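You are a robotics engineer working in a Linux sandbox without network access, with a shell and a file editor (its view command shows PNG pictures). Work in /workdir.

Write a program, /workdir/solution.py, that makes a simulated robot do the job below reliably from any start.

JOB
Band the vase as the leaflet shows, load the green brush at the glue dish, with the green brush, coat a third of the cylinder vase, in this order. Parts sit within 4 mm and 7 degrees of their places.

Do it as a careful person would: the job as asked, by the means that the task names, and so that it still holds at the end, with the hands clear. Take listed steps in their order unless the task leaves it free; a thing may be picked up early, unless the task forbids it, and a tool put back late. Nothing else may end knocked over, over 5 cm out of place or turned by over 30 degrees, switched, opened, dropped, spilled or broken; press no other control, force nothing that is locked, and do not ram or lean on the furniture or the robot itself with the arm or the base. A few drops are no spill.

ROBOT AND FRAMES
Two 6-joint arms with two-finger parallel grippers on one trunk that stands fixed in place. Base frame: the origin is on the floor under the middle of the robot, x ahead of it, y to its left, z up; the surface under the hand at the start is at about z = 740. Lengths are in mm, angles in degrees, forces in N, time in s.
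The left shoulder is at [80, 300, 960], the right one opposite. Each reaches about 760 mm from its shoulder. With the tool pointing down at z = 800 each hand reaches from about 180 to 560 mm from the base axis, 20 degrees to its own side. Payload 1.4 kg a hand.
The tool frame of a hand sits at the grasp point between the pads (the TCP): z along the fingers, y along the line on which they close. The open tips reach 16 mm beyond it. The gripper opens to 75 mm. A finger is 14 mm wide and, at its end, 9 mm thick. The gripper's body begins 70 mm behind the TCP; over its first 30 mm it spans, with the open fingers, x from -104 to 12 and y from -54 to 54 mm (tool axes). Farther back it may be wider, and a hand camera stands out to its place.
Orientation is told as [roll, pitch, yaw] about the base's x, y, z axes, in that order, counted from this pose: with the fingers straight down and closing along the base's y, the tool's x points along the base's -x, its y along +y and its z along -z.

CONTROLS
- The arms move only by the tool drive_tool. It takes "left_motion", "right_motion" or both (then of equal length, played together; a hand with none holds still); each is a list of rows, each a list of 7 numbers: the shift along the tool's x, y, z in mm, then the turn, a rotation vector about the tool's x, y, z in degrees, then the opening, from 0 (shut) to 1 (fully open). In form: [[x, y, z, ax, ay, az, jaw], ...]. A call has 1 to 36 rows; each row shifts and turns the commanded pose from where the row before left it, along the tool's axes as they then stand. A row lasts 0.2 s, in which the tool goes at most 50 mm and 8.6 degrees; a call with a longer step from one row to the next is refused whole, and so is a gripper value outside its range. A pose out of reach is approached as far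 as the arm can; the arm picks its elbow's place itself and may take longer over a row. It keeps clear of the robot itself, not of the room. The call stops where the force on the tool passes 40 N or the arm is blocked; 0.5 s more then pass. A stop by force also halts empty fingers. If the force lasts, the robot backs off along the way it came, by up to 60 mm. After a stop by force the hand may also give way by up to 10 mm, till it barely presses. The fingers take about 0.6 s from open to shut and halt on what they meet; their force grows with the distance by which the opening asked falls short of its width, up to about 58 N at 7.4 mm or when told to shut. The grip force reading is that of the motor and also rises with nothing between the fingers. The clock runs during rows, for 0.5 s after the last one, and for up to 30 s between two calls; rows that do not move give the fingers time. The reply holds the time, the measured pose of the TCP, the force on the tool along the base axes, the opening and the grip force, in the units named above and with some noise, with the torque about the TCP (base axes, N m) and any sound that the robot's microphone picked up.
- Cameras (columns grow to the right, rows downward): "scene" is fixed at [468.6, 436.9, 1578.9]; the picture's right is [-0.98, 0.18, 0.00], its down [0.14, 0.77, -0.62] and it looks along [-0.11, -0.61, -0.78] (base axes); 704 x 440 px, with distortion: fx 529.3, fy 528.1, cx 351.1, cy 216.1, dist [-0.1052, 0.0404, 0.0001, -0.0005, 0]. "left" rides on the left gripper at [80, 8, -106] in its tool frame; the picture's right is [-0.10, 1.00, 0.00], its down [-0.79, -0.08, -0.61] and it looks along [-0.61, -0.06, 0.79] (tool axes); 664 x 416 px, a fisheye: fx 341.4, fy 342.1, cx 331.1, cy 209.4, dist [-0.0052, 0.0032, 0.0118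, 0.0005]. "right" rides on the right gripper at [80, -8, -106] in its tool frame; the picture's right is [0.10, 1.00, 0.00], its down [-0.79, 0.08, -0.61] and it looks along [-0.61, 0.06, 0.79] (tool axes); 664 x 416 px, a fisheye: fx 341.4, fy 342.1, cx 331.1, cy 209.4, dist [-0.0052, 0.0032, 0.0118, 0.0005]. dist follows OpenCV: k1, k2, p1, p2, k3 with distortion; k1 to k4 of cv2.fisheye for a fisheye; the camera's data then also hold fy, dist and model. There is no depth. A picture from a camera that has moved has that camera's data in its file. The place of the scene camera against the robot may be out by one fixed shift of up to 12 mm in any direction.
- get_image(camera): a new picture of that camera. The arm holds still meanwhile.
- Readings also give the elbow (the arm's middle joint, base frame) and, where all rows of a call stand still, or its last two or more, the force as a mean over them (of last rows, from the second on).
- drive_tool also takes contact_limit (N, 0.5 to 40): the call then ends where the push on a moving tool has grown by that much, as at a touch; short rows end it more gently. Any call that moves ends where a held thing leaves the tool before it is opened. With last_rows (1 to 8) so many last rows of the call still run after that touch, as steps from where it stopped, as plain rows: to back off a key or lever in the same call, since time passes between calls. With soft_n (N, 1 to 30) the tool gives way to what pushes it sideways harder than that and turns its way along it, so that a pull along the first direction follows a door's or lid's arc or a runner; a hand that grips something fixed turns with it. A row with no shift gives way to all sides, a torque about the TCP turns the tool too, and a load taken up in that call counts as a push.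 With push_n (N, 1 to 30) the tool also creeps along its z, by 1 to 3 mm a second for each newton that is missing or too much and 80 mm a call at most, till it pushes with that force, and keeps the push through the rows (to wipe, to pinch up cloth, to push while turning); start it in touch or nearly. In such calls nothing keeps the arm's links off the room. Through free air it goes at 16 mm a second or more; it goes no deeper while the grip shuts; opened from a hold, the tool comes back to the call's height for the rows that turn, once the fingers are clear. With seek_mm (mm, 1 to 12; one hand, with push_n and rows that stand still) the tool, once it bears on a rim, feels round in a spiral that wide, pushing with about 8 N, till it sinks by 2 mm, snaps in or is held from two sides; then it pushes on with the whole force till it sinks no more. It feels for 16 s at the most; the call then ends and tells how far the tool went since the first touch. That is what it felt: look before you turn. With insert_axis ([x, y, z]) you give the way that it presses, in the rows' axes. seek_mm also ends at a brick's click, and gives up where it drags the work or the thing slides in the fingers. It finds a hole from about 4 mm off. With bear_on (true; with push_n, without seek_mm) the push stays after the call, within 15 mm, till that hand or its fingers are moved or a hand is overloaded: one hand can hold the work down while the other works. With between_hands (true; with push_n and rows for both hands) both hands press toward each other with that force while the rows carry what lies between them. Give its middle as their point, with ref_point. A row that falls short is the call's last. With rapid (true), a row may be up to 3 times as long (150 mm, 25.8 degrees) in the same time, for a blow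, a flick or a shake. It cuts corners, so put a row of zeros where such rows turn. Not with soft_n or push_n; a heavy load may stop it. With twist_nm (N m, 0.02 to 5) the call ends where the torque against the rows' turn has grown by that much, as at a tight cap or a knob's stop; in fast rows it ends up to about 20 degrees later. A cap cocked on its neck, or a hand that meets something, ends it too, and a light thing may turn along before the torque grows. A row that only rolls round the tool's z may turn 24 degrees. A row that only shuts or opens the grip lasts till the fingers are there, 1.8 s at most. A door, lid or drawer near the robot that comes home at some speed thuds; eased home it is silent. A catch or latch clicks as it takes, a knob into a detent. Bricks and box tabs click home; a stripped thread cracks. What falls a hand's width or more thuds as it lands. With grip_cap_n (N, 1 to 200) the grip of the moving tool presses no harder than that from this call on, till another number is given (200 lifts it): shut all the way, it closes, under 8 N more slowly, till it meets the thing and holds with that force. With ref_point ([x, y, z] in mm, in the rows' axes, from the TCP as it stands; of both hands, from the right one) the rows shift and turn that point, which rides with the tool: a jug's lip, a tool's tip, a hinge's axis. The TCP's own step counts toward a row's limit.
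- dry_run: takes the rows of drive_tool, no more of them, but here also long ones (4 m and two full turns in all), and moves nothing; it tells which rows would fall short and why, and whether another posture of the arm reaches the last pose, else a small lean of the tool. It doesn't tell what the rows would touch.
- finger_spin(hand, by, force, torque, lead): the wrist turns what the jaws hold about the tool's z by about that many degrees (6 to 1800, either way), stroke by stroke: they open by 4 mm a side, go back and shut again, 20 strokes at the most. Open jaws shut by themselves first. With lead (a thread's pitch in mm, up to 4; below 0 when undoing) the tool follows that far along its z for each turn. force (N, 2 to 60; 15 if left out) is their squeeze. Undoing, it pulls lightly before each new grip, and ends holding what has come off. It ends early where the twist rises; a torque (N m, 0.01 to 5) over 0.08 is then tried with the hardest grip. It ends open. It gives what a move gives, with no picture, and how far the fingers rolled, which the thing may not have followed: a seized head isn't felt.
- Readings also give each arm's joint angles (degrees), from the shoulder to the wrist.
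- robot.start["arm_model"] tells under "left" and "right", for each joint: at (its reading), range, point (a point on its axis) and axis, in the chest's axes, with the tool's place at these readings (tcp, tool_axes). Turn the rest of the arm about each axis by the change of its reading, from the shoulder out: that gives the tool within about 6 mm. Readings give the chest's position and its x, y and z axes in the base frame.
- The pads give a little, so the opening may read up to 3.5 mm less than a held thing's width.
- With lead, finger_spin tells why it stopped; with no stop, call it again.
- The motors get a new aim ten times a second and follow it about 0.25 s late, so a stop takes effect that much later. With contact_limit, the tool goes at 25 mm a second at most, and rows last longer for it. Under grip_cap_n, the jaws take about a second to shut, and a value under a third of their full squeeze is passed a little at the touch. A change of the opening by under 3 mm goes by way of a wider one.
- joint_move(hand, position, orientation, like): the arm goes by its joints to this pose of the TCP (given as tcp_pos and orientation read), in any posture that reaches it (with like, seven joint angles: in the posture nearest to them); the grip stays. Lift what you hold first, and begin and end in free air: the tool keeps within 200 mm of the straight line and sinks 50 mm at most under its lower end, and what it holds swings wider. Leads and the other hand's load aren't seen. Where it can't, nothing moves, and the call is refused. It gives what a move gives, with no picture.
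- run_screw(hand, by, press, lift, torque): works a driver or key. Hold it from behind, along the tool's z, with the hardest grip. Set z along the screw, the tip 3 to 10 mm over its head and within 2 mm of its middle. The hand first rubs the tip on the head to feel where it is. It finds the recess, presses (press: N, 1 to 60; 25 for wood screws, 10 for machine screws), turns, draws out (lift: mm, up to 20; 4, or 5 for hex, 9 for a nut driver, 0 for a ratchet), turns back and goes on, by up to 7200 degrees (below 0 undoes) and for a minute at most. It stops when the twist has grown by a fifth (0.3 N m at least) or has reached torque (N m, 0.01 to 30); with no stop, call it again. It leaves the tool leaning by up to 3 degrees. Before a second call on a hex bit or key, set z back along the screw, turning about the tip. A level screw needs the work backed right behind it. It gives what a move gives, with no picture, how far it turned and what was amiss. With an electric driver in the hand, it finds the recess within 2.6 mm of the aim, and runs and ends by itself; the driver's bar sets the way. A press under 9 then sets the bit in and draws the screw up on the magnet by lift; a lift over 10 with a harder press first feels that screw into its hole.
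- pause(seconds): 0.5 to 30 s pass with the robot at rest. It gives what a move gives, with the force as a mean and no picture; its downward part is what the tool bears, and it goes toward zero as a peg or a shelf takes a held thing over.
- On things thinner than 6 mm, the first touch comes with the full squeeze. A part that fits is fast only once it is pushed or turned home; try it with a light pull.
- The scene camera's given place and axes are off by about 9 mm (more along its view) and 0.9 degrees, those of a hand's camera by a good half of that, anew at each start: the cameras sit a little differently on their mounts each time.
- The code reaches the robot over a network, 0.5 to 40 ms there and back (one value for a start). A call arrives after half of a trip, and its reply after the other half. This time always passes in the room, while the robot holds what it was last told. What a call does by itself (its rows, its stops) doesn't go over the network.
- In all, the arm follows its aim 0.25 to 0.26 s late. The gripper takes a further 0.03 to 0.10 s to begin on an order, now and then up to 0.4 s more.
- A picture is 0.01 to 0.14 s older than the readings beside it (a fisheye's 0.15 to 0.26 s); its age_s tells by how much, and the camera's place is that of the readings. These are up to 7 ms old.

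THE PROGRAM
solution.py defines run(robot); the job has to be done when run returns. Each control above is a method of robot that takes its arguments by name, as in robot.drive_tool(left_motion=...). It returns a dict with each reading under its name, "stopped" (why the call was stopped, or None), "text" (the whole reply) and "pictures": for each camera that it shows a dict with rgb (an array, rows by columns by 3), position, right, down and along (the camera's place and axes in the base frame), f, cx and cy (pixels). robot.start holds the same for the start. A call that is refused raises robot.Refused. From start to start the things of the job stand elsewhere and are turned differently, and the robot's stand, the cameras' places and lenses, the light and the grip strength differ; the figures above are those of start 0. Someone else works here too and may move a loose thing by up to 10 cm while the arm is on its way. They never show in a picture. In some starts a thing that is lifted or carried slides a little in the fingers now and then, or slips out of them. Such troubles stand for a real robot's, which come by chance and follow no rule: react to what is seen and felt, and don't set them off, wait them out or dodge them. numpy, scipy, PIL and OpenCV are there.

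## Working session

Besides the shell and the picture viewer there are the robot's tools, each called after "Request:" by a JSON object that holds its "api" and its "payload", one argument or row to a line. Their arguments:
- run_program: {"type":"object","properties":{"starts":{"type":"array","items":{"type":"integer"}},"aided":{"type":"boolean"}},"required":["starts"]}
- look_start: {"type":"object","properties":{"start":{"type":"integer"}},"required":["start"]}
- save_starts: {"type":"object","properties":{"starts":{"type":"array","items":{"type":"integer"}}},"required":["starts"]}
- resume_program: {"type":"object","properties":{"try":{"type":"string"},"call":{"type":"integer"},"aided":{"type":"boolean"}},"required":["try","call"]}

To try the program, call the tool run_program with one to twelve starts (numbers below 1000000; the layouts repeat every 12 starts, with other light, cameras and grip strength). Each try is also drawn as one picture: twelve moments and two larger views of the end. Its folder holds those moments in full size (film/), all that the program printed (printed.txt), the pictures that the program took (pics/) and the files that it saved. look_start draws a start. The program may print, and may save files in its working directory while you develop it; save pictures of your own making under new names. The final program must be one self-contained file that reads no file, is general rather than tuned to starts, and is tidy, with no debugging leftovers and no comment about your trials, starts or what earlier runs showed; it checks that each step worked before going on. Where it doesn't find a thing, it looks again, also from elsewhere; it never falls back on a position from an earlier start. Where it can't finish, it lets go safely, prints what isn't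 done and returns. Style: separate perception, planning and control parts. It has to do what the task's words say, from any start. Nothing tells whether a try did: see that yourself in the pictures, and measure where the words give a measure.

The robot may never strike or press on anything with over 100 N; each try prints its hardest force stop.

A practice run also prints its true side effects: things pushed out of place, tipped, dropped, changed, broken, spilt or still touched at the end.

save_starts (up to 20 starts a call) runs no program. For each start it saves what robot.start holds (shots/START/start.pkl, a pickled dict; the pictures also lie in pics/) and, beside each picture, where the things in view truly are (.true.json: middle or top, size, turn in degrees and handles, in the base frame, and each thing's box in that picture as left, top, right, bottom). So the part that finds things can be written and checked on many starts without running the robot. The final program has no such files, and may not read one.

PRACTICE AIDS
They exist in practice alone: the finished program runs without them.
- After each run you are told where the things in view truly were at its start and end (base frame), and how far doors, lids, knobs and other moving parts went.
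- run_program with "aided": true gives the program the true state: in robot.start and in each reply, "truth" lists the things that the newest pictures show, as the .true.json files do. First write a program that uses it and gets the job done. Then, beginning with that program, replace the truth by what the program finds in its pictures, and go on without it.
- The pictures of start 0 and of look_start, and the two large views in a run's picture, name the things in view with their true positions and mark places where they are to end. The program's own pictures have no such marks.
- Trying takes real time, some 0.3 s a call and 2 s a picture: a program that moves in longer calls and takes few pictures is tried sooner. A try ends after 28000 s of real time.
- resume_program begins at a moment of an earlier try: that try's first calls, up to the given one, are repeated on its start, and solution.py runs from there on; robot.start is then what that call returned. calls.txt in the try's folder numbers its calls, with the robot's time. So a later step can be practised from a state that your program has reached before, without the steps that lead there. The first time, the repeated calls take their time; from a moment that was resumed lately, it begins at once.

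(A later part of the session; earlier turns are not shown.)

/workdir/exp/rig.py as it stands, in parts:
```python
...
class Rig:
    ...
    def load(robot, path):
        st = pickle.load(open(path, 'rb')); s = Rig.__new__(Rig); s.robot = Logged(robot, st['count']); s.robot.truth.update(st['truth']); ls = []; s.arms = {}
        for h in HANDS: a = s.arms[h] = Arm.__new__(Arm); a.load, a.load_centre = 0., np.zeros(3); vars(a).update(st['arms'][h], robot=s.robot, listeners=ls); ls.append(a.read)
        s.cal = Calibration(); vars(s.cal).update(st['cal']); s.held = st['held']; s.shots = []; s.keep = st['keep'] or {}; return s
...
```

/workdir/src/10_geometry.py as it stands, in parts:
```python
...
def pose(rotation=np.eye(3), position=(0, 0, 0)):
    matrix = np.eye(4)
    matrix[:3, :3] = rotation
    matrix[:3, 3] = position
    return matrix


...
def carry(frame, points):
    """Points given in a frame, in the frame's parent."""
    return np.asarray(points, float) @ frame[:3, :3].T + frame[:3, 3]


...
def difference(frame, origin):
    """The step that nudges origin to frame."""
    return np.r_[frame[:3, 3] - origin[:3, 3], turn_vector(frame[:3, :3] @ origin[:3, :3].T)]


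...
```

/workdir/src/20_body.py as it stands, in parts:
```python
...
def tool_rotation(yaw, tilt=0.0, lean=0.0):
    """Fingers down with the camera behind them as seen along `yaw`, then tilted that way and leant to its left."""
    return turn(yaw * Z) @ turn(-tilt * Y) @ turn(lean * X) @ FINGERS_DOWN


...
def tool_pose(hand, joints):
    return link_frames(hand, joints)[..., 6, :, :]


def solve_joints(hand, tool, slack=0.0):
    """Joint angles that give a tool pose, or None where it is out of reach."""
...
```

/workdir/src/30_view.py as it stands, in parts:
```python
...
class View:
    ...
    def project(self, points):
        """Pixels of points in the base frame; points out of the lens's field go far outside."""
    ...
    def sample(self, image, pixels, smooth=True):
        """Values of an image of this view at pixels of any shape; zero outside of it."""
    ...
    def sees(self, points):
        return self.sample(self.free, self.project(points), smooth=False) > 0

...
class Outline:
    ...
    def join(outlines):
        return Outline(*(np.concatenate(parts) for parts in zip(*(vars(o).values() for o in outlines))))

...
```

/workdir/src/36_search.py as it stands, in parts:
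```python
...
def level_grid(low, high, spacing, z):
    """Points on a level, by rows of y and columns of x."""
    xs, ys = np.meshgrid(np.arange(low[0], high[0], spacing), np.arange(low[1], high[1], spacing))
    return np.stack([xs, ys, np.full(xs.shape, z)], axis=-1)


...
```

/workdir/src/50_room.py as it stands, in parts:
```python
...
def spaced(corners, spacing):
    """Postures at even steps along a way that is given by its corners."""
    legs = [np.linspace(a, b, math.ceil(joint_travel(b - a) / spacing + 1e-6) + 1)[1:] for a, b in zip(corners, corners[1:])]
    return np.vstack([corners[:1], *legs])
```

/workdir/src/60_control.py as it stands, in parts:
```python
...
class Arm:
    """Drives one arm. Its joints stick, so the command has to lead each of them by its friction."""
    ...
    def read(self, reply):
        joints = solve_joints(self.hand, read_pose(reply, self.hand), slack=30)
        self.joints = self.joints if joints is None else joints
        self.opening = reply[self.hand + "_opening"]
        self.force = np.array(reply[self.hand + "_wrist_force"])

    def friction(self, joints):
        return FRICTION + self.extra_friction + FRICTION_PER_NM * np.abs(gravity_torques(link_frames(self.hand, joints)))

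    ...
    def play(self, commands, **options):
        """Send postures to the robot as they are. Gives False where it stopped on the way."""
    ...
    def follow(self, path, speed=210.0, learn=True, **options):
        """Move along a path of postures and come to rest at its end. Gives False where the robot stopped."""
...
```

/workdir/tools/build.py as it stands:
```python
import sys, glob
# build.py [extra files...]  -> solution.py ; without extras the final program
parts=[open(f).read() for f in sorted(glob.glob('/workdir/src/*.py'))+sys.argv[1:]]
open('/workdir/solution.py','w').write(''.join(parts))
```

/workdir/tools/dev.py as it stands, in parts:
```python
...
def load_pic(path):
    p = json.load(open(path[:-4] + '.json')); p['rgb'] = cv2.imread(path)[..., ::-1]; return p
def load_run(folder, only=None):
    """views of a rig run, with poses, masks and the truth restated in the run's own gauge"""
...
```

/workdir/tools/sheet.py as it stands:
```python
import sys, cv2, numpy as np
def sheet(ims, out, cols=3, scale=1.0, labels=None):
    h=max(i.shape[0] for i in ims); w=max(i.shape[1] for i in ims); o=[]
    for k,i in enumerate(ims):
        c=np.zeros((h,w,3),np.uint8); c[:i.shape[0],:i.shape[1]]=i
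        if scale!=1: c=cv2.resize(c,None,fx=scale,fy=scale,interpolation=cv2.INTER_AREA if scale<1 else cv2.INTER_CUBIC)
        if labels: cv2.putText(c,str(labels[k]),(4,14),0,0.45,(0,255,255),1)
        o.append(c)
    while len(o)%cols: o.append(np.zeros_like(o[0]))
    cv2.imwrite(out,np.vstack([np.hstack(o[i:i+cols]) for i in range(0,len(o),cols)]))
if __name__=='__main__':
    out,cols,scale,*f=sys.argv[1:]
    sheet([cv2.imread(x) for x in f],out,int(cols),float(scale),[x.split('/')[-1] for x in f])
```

View /tmp/s1.png

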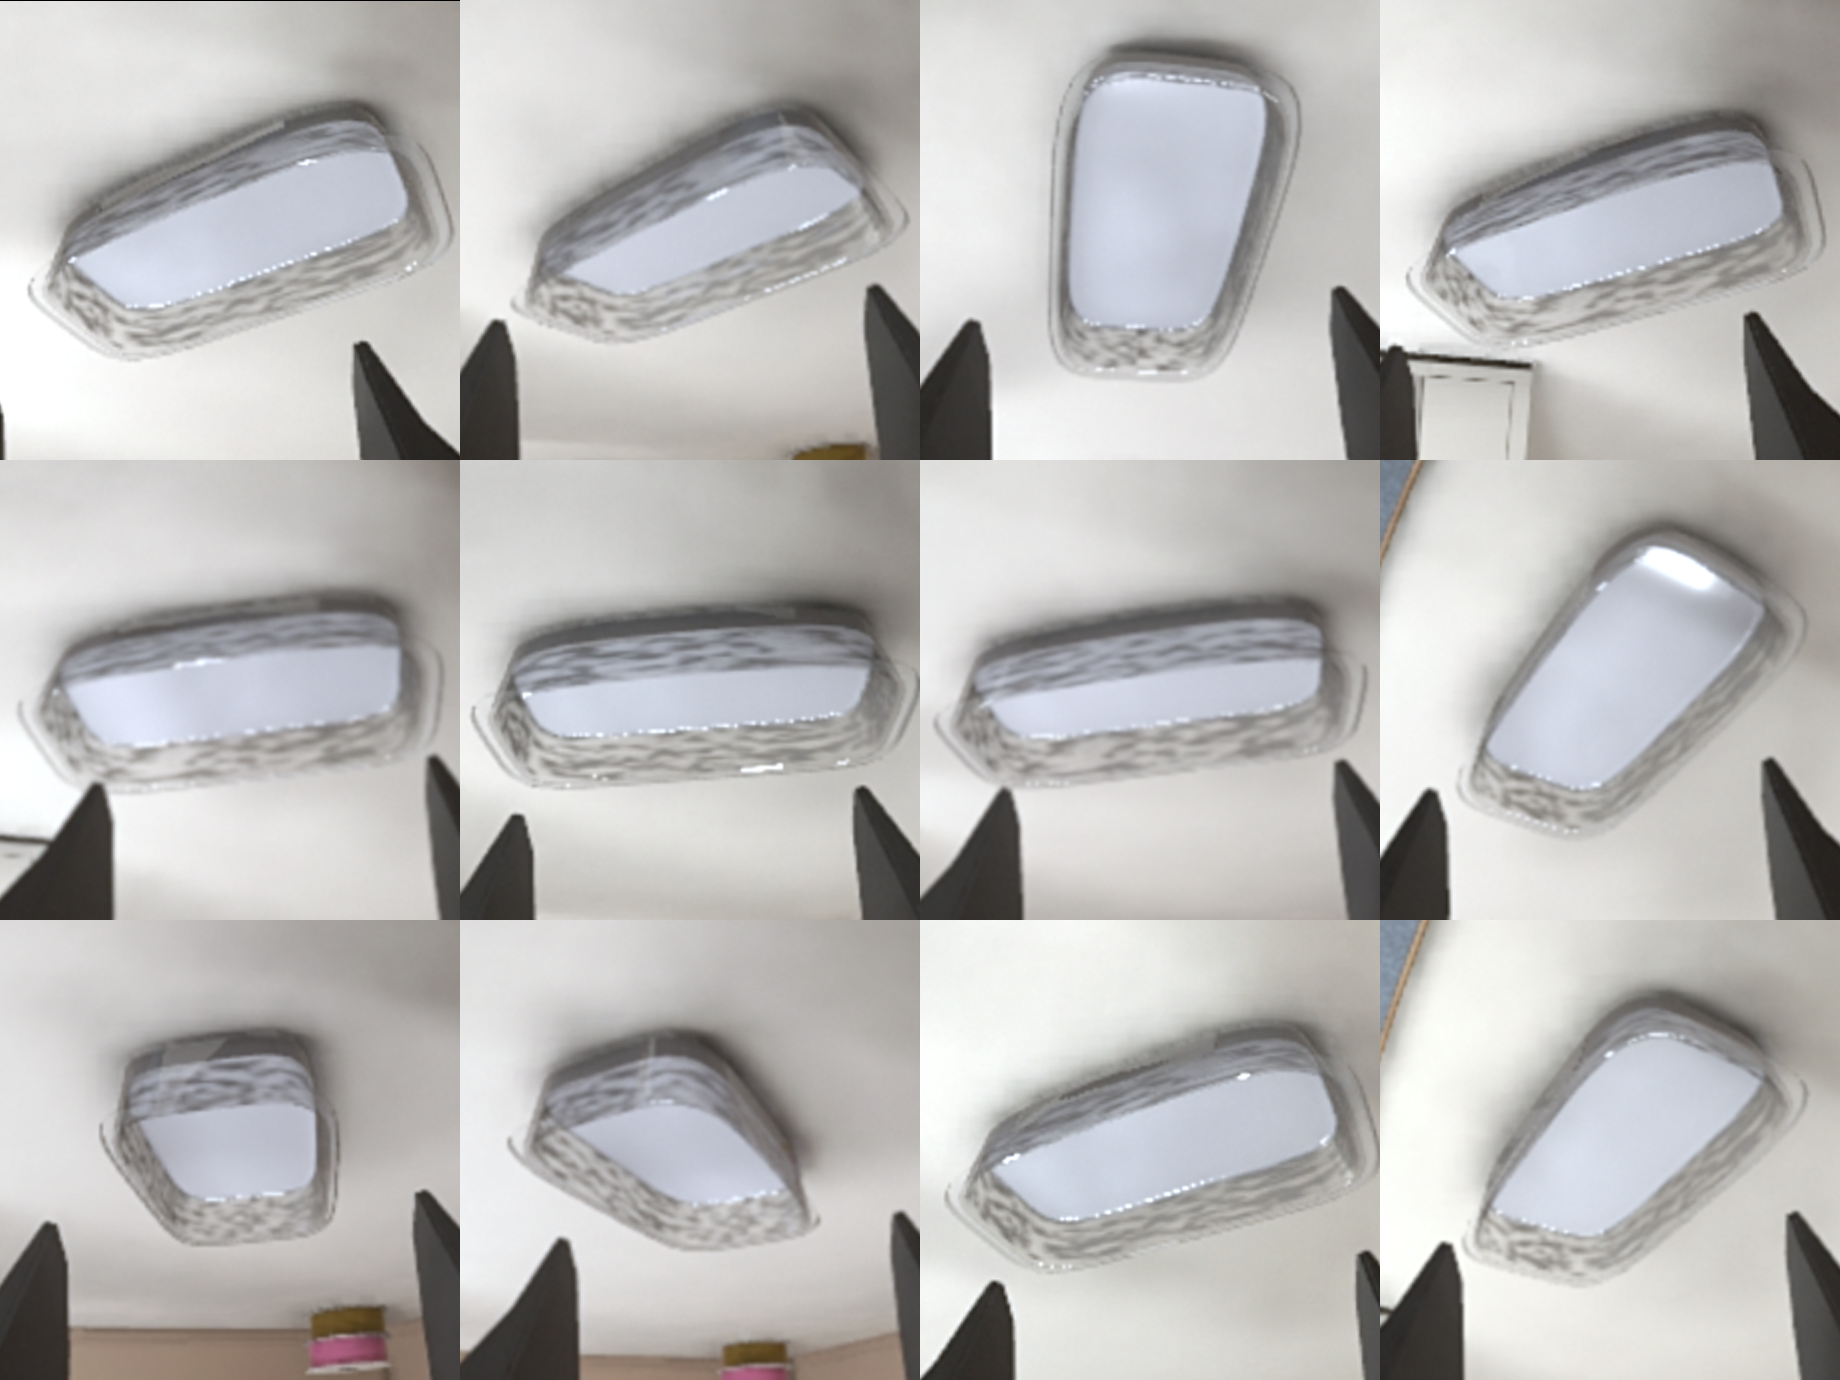

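View /tmp/s2.png

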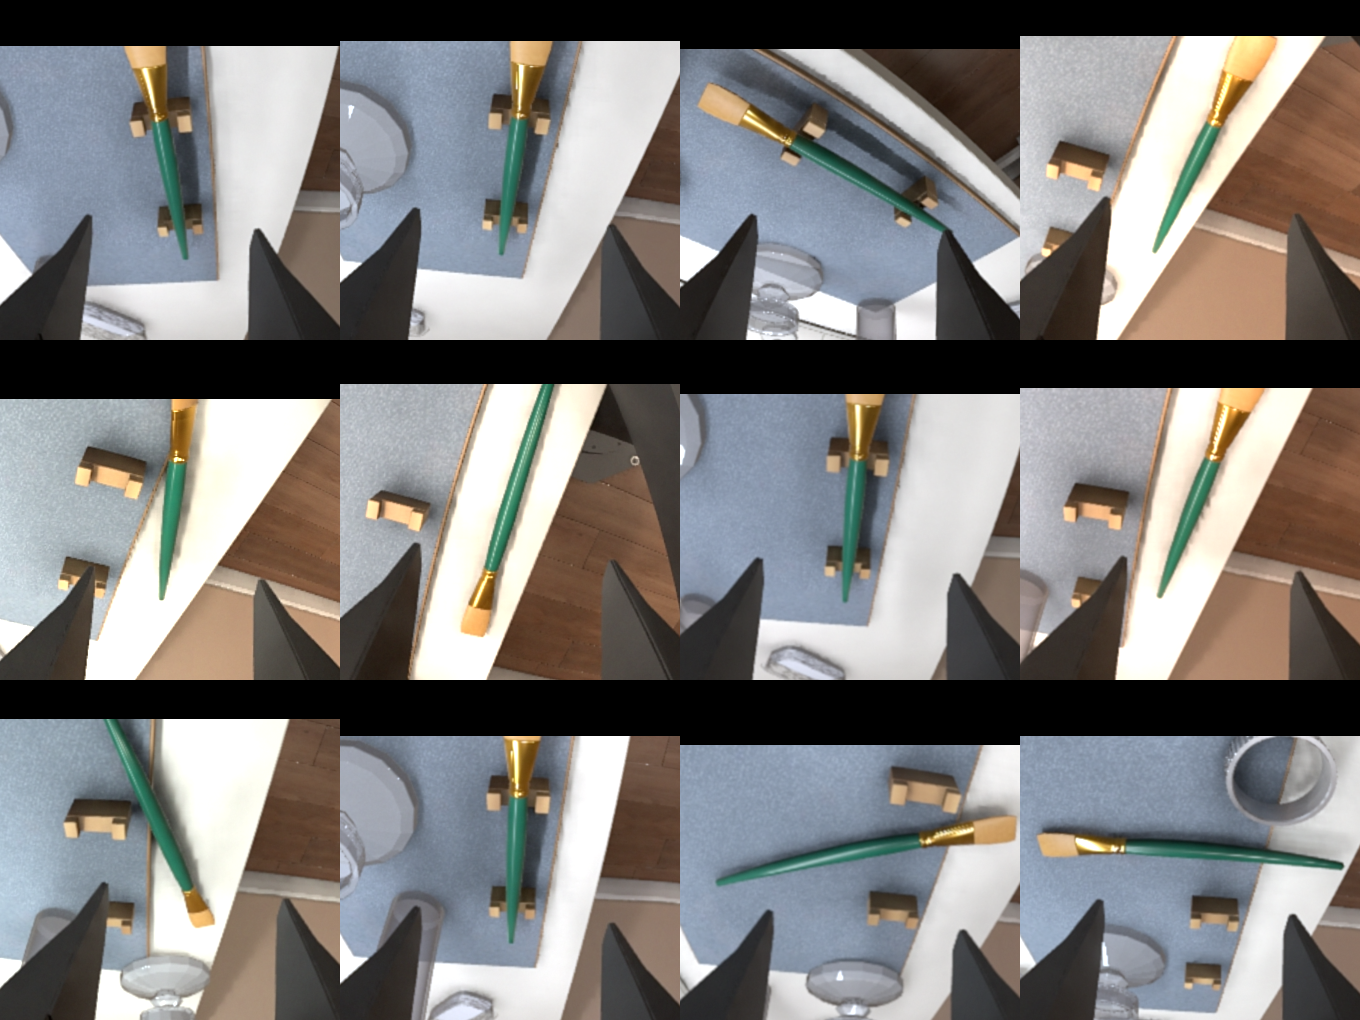

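```bash
cd /workdir && cat > /tmp/v2.py <<'EOF'
exec(open('/workdir/tools/dev.py').read())
for i in (36, 39, 40, 43, 44, 47):
    vs, C = load_run(f'/workdir/runs/021_start{i}')
    P = carry(C.board, level_grid((-150, -40), (100, 20), 6, 0).reshape(-1, 3))
    row = []
    for v in vs:
        rgb = load_pic(v.file)['rgb'].astype(np.float32); ok = v.sees(P)
        b = rgb.min(2); lo, hi = np.percentile(b, [92, 98]); w = np.median(rgb[(b >= lo) & (b <= hi)], 0)
        f = np.median(v.sample(rgb, v.project(P))[ok], 0) if ok.sum() > 50 else np.zeros(3)
        row.append(f'{v.cam[0]} {f.astype(int)} {w.astype(int)}')
    print(i); print('\n'.join('  '.join(row[k:k + 4]) for k in (0, 4, 8)))
EOF
python /tmp/v2.py
```

```text
36
r [ 97 100 105] [196 185 172]  r [111 115 120] [203 190 176]  l [109 114 119] [229 219 203]  l [107 112 117] [214 205 189]
s [ 94  99 106] [182 172 163]  r [110 114 120] [194 181 167]  r [76 78 81] [164 152 140]  r [104 107 113] [201 189 175]
r [ 92  96 101] [209 197 183]  r [0 0 0] [206 194 179]  l [118 124 130] [242 234 216]  l [ 96 101 105] [209 200 184]
39
r [113 116 120] [211 199 181]  r [103 107 110] [183 170 154]  l [100 102 106] [207 193 176]  l [127 130 135] [231 217 199]
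s [106 103 105] [185 163 144]  r [ 95  98 101] [170 158 142]  r [112 115 119] [203 190 172]  r [118 122 126] [176 162 145]
r [101 105 107] [181 168 151]  r [102 106 108] [225 215 196]  l [0 0 0] [247 235 218]  l [129 131 134] [224 210 192]
40
r [118 124 128] [241 232 213]  r [126 133 137] [211 201 184]  l [104 105 105] [229 211 187]  l [120 121 121] [232 214 190]
s [107 113 116] [217 207 189]  r [115 121 125] [202 191 174]  r [101 107 109] [214 202 183]  r [111 117 121] [192 180 163]
r [119 125 129] [255 255 251]  r [109 115 119] [251 243 224]  l [117 118 118] [234 217 194]  l [112 114 114] [231 215 193]
43
r [140 136 130] [255 255 231]  r [134 130 124] [255 241 207]  l [108 116 118] [219 215 195]  l [118 127 129] [231 228 208]
s [105 108 106] [204 190 167]  r [126 122 116] [236 207 174]  r [130 127 121] [255 240 206]  r [127 123 117] [209 182 153]
r [123 119 114] [255 248 213]  r [99 87 79] [255 237 202]  l [113 122 125] [224 221 201]  l [ 97 101 102] [222 219 198]
44
r [103 107 115] [207 197 187]  r [112 116 124] [204 193 183]  l [138 138 143] [255 253 234]  l [140 141 145] [255 247 227]
s [101 107 112] [191 184 170]  r [120 124 133] [210 196 184]  r [111 115 123] [202 192 181]  r [109 112 120] [196 183 171]
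r [83 76 76] [191 177 166]  r [98 92 95] [230 218 208]  l [146 147 151] [255 254 238]  l [0 0 0] [255 241 223]
47
r [124 126 129] [236 225 210]  r [121 123 126] [225 211 195]  l [107 110 114] [208 197 185]  l [112 117 121] [221 211 197]
s [112 119 126] [223 218 207]  r [105 105 109] [206 192 177]  r [119 120 123] [194 179 165]  r [110 112 115] [226 214 199]
r [135 130 129] [223 211 196]  r [121 116 119] [233 223 210]  l [0 0 0] [217 208 197]  l [116 121 125] [235 225 211]
```

```bash
cd /workdir
cat > exp/h1.py <<'EOF'
def run(robot):
    ls = []; a = Arm(robot, 'right', ls); rng = np.random.default_rng(1); out = []
    q0 = solve_joints('right', pose(tool_rotation(25, 32), (470, -110, 990)))
    a.follow(spaced(np.array([a.joints, q0]), 2.0)); print(q0, a.joints - q0)
    def wig(goal, amps, dwell):
        f = a.friction(goal); cmds = []
        for k, A in enumerate(amps): cmds += [goal + A * f * (-1) ** k] * dwell
        a.play(cmds + [goal] * 2)
    for name, amps, dwell in (('P1', np.linspace(3, 1, 10), 1), ('P2', np.linspace(2.2, 1, 14), 1), ('P3', np.linspace(1.8, .9, 8), 2), ('P4', np.linspace(4, 1.5, 14), 1)):
        E = []
        for k in range(7):
            goal = q0 + rng.uniform(-.5, .5, 6); before = a.joints
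            wig(goal, amps, dwell); E.append(np.r_[a.joints - goal, difference(tool_pose('right', a.joints), tool_pose('right', goal))[:3]]); out.append((name, before, goal, a.joints))
        E = np.array(E); print(name, 'mean', E.mean(0), 'sd', E.std(0))
    pickle.dump(out, open('wig.pkl', 'wb'))
EOF
python tools/build.py exp/rig.py exp/h1.py && python tools/fake.py 9 | tail -1
```

```text
time 152.89999999999986 calls 29 pics 0
```

Request:
{"api": "run_program", "payload": {
  "starts": [45,46,47],
  "aided": true
}}

```text
start 45: the program ran to its end; ended at 156 s after 29 calls; force stops 0; side effects: none; picture: runs/022_start45/film.png
truly, at the start (base frame, mm): glass pedestal middle [512.0, -98.0, 780.0], turned 177.0 degrees; cylinder vase middle [573.0, 2.0, 820.0], turned -138.0 degrees; wide rhinestone band middle [317.0, -116.0, 758.0], turned -41.0 degrees; lipped rhinestone band middle [392.0, -202.0, 756.0], turned -46.0 degrees; green brush middle [449.0, 5.0, 771.0], turned -138.0 degrees; glue dish middle [734.0, 169.0, 753.0], turned -82.0 degrees; vase project board middle [493.0, -62.0, 756.0], turned -138.0 degrees; vase leaflet middle [688.0, -264.0, 873.0], turned -145.0 degrees
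truly, at the end (base frame, mm): glass pedestal middle [512.0, -98.0, 780.0], turned 177.0 degrees; cylinder vase middle [573.0, 2.0, 820.0], turned -138.0 degrees; wide rhinestone band middle [317.0, -116.0, 758.0], turned -41.0 degrees; lipped rhinestone band middle [392.0, -202.0, 756.0], turned -46.0 degrees; green brush middle [449.0, 5.0, 771.0], turned -138.0 degrees; glue dish middle [734.0, 169.0, 753.0], turned -82.0 degrees; vase project board middle [493.0, -62.0, 756.0], turned -138.0 degrees; vase leaflet middle [688.0, -264.0, 873.0], turned -145.0 degrees
[24.85 19.92 81.79 46.29 89.92 -0.13] [ 0.05  0.22  0.11  0.27 -0.21  0.64]
P1 mean [-0.03  0.11  0.26  0.09  0.01 -0.   -1.06 -0.8  -2.53] sd [0.06 0.09 0.15 0.12 0.07 0.04 0.52 0.51 0.42]
P2 mean [ 0.04 -0.05  0.44 -0.14  0.07  0.05 -1.11 -0.37 -2.05] sd [0.04 0.11 0.11 0.12 0.06 0.08 0.58 0.25 0.93]
P3 mean [ 0.06 -0.03  0.44 -0.23  0.01 -0.02 -0.91  0.03 -2.08] sd [0.07 0.13 0.24 0.14 0.06 0.09 0.7  0.41 0.89]
P4 mean [ 0.13 -0.06  0.46 -0.1   0.1   0.07 -1.6   0.1  -2.15] sd [0.1  0.09 0.18 0.08 0.07 0.09 0.83 0.72 0.75]

start 46: the program ran to its end; ended at 159 s after 29 calls; force stops 0; side effects: none; picture: runs/022_start46/film.png
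truly, at the start (base frame, mm): glass pedestal middle [551.0, 182.0, 779.0], turned -49.0 degrees; cylinder vase middle [661.0, 121.0, 812.0], turned -134.0 degrees; wide rhinestone band middle [327.0, -69.0, 758.0], turned -139.0 degrees; lipped rhinestone band middle [424.0, -141.0, 756.0], turned 132.0 degrees; green brush middle [434.0, 39.0, 754.0], turned 155.0 degrees; glue dish middle [659.0, 305.0, 753.0], turned 20.0 degrees; vase project board middle [445.0, -14.0, 756.0], turned -135.0 degrees; vase leaflet middle [683.0, -128.0, 873.0], turned -134.0 degrees; teal ribbon spool middle [354.0, -714.0, 754.0], turned -135.0 degrees
truly, at the end (base frame, mm): glass pedestal middle [551.0, 182.0, 779.0], turned -49.0 degrees; cylinder vase middle [661.0, 121.0, 812.0], turned -134.0 degrees; wide rhinestone band middle [327.0, -69.0, 758.0], turned -139.0 degrees; lipped rhinestone band middle [424.0, -141.0, 756.0], turned 132.0 degrees; green brush middle [434.0, 39.0, 754.0], turned 155.0 degrees; glue dish middle [659.0, 305.0, 753.0], turned 20.0 degrees; vase project board middle [445.0, -14.0, 756.0], turned -135.0 degrees; vase leaflet middle [683.0, -128.0, 873.0], turned -134.0 degrees
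[24.85 19.92 81.79 46.29 89.92 -0.13] [-0.03 -0.36  1.07  0.08 -0.3   0.83]
P1 mean [-0.1   0.12  0.26  0.08 -0.08 -0.1  -0.9  -1.08 -2.58] sd [0.11 0.28 0.52 0.31 0.09 0.1  1.02 0.98 1.82]
P2 mean [-0.13  0.31  0.12 -0.03 -0.1  -0.1   0.14 -0.81 -2.97] sd [0.11 0.17 0.37 0.31 0.09 0.07 0.93 0.9  1.43]
P3 mean [-0.11  0.27 -0.13  0.03 -0.09 -0.18  0.78 -0.5  -1.32] sd [0.1  0.34 0.44 0.34 0.12 0.15 0.76 0.62 1.94]
P4 mean [-0.12  0.41 -0.12  0.17 -0.16 -0.19  0.27 -0.6  -2.66] sd [0.06 0.13 0.27 0.21 0.05 0.09 0.71 0.69 1.77]

start 47: the program ran to its end; ended at 157 s after 29 calls; force stops 0; side effects: none; picture: runs/022_start47/film.png
truly, at the start (base frame, mm): glass pedestal middle [499.0, 25.0, 780.0], turned 136.0 degrees; cylinder vase middle [669.0, -38.0, 812.0], turned -32.0 degrees; wide rhinestone band middle [271.0, -45.0, 758.0], turned -56.0 degrees; lipped rhinestone band middle [366.0, -216.0, 754.0], turned 57.0 degrees; green brush middle [346.0, -29.0, 754.0], turned -45.0 degrees; glue dish middle [649.0, 181.0, 753.0], turned 42.0 degrees; vase leaflet middle [665.0, -177.0, 873.0], turned -135.0 degrees; vase project board middle [445.0, -14.0, 756.0], turned -135.0 degrees; teal ribbon spool middle [354.0, -714.0, 754.0], turned -135.0 degrees
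truly, at the end (base frame, mm): glass pedestal middle [499.0, 25.0, 780.0], turned 136.0 degrees; cylinder vase middle [669.0, -38.0, 812.0], turned -32.0 degrees; wide rhinestone band middle [271.0, -45.0, 758.0], turned -56.0 degrees; lipped rhinestone band middle [366.0, -216.0, 754.0], turned 57.0 degrees; green brush middle [346.0, -29.0, 754.0], turned -45.0 degrees; glue dish middle [649.0, 181.0, 753.0], turned 42.0 degrees; vase leaflet middle [665.0, -177.0, 873.0], turned -135.0 degrees; vase project board middle [445.0, -14.0, 756.0], turned -135.0 degrees
[24.85 19.92 81.79 46.29 89.92 -0.13] [ 0.15  0.07  0.38  0.15 -0.31  0.64]
P1 mean [ 0.    0.31  0.11  0.06  0.    0.05 -0.5  -0.16 -3.13] sd [0.05 0.14 0.12 0.08 0.04 0.05 0.3  0.43 0.66]
P2 mean [-0.05  0.32 -0.06 -0.01 -0.09  0.03  0.41  0.1  -2.05] sd [0.04 0.07 0.1  0.1  0.06 0.07 0.4  0.37 0.54]
P3 mean [-0.02  0.46 -0.08  0.03 -0.07 -0.01  0.35  0.21 -3.06] sd [0.06 0.15 0.26 0.13 0.08 0.12 0.77 0.61 0.99]
P4 mean [ 0.1   0.26 -0.07  0.09  0.04  0.14 -0.29  0.67 -1.72] sd [0.04 0.13 0.21 0.11 0.07 0.09 0.55 0.53 0.88]
```

```bash
cd /workdir && cat > /tmp/w.py <<'EOF'
import pickle, numpy as np
np.set_printoptions(precision=2, suppress=True, linewidth=200)
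for i in (45, 46, 47):
    out = pickle.load(open(f'/workdir/runs/022_start{i}/wig.pkl', 'rb'))
    for name in ('P1', 'P2', 'P3', 'P4'):
        d = [o for o in out if o[0] == name]; b = np.array([o[1] - o[2] for o in d]); e = np.array([o[3] - o[2] for o in d])
        r = [np.polyfit(b[:, j], e[:, j], 1) for j in range(6)]
        print(i, name, 'left share', np.array([x[0] for x in r]), 'resid', np.array([np.std(e[:, j] - np.polyval(r[j], b[:, j])) for j in range(6)]))
EOF
python /tmp/w.py
```

```text
45 P1 left share [ 0.    0.09  0.3   0.02 -0.01  0.01] resid [0.06 0.08 0.13 0.12 0.07 0.04]
45 P2 left share [ 0.08  0.01  0.1   0.02  0.12 -0.01] resid [0.03 0.11 0.11 0.12 0.04 0.08]
45 P3 left share [-0.01 -0.07 -0.19 -0.28  0.04 -0.02] resid [0.07 0.12 0.22 0.08 0.05 0.09]
45 P4 left share [ 0.03 -0.   -0.16  0.17 -0.09  0.08] resid [0.1  0.09 0.16 0.07 0.07 0.09]
46 P1 left share [-0.16 -0.1   0.01  0.09  0.12  0.11] resid [0.08 0.27 0.52 0.3  0.08 0.09]
46 P2 left share [-0.11  0.32 -0.5   0.25 -0.04 -0.06] resid [0.1  0.1  0.26 0.3  0.09 0.07]
46 P3 left share [-0.13 -0.11 -0.05 -0.17  0.02  0.49] resid [0.08 0.34 0.43 0.33 0.12 0.11]
46 P4 left share [-0.03 -0.05 -0.   -0.06 -0.02 -0.01] resid [0.06 0.13 0.27 0.21 0.05 0.09]
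47 P1 left share [-0.06  0.01 -0.04 -0.02 -0.05  0.01] resid [0.04 0.14 0.12 0.08 0.03 0.05]
47 P2 left share [-0.02  0.06  0.04  0.03 -0.03 -0.15] resid [0.04 0.06 0.1  0.09 0.06 0.04]
47 P3 left share [-0.02  0.21  0.15  0.18 -0.04 -0.  ] resid [0.06 0.13 0.25 0.11 0.08 0.12]
47 P4 left share [ 0.03  0.09 -0.1  -0.18  0.16  0.12] resid [0.04 0.13 0.21 0.09 0.06 0.08]
```

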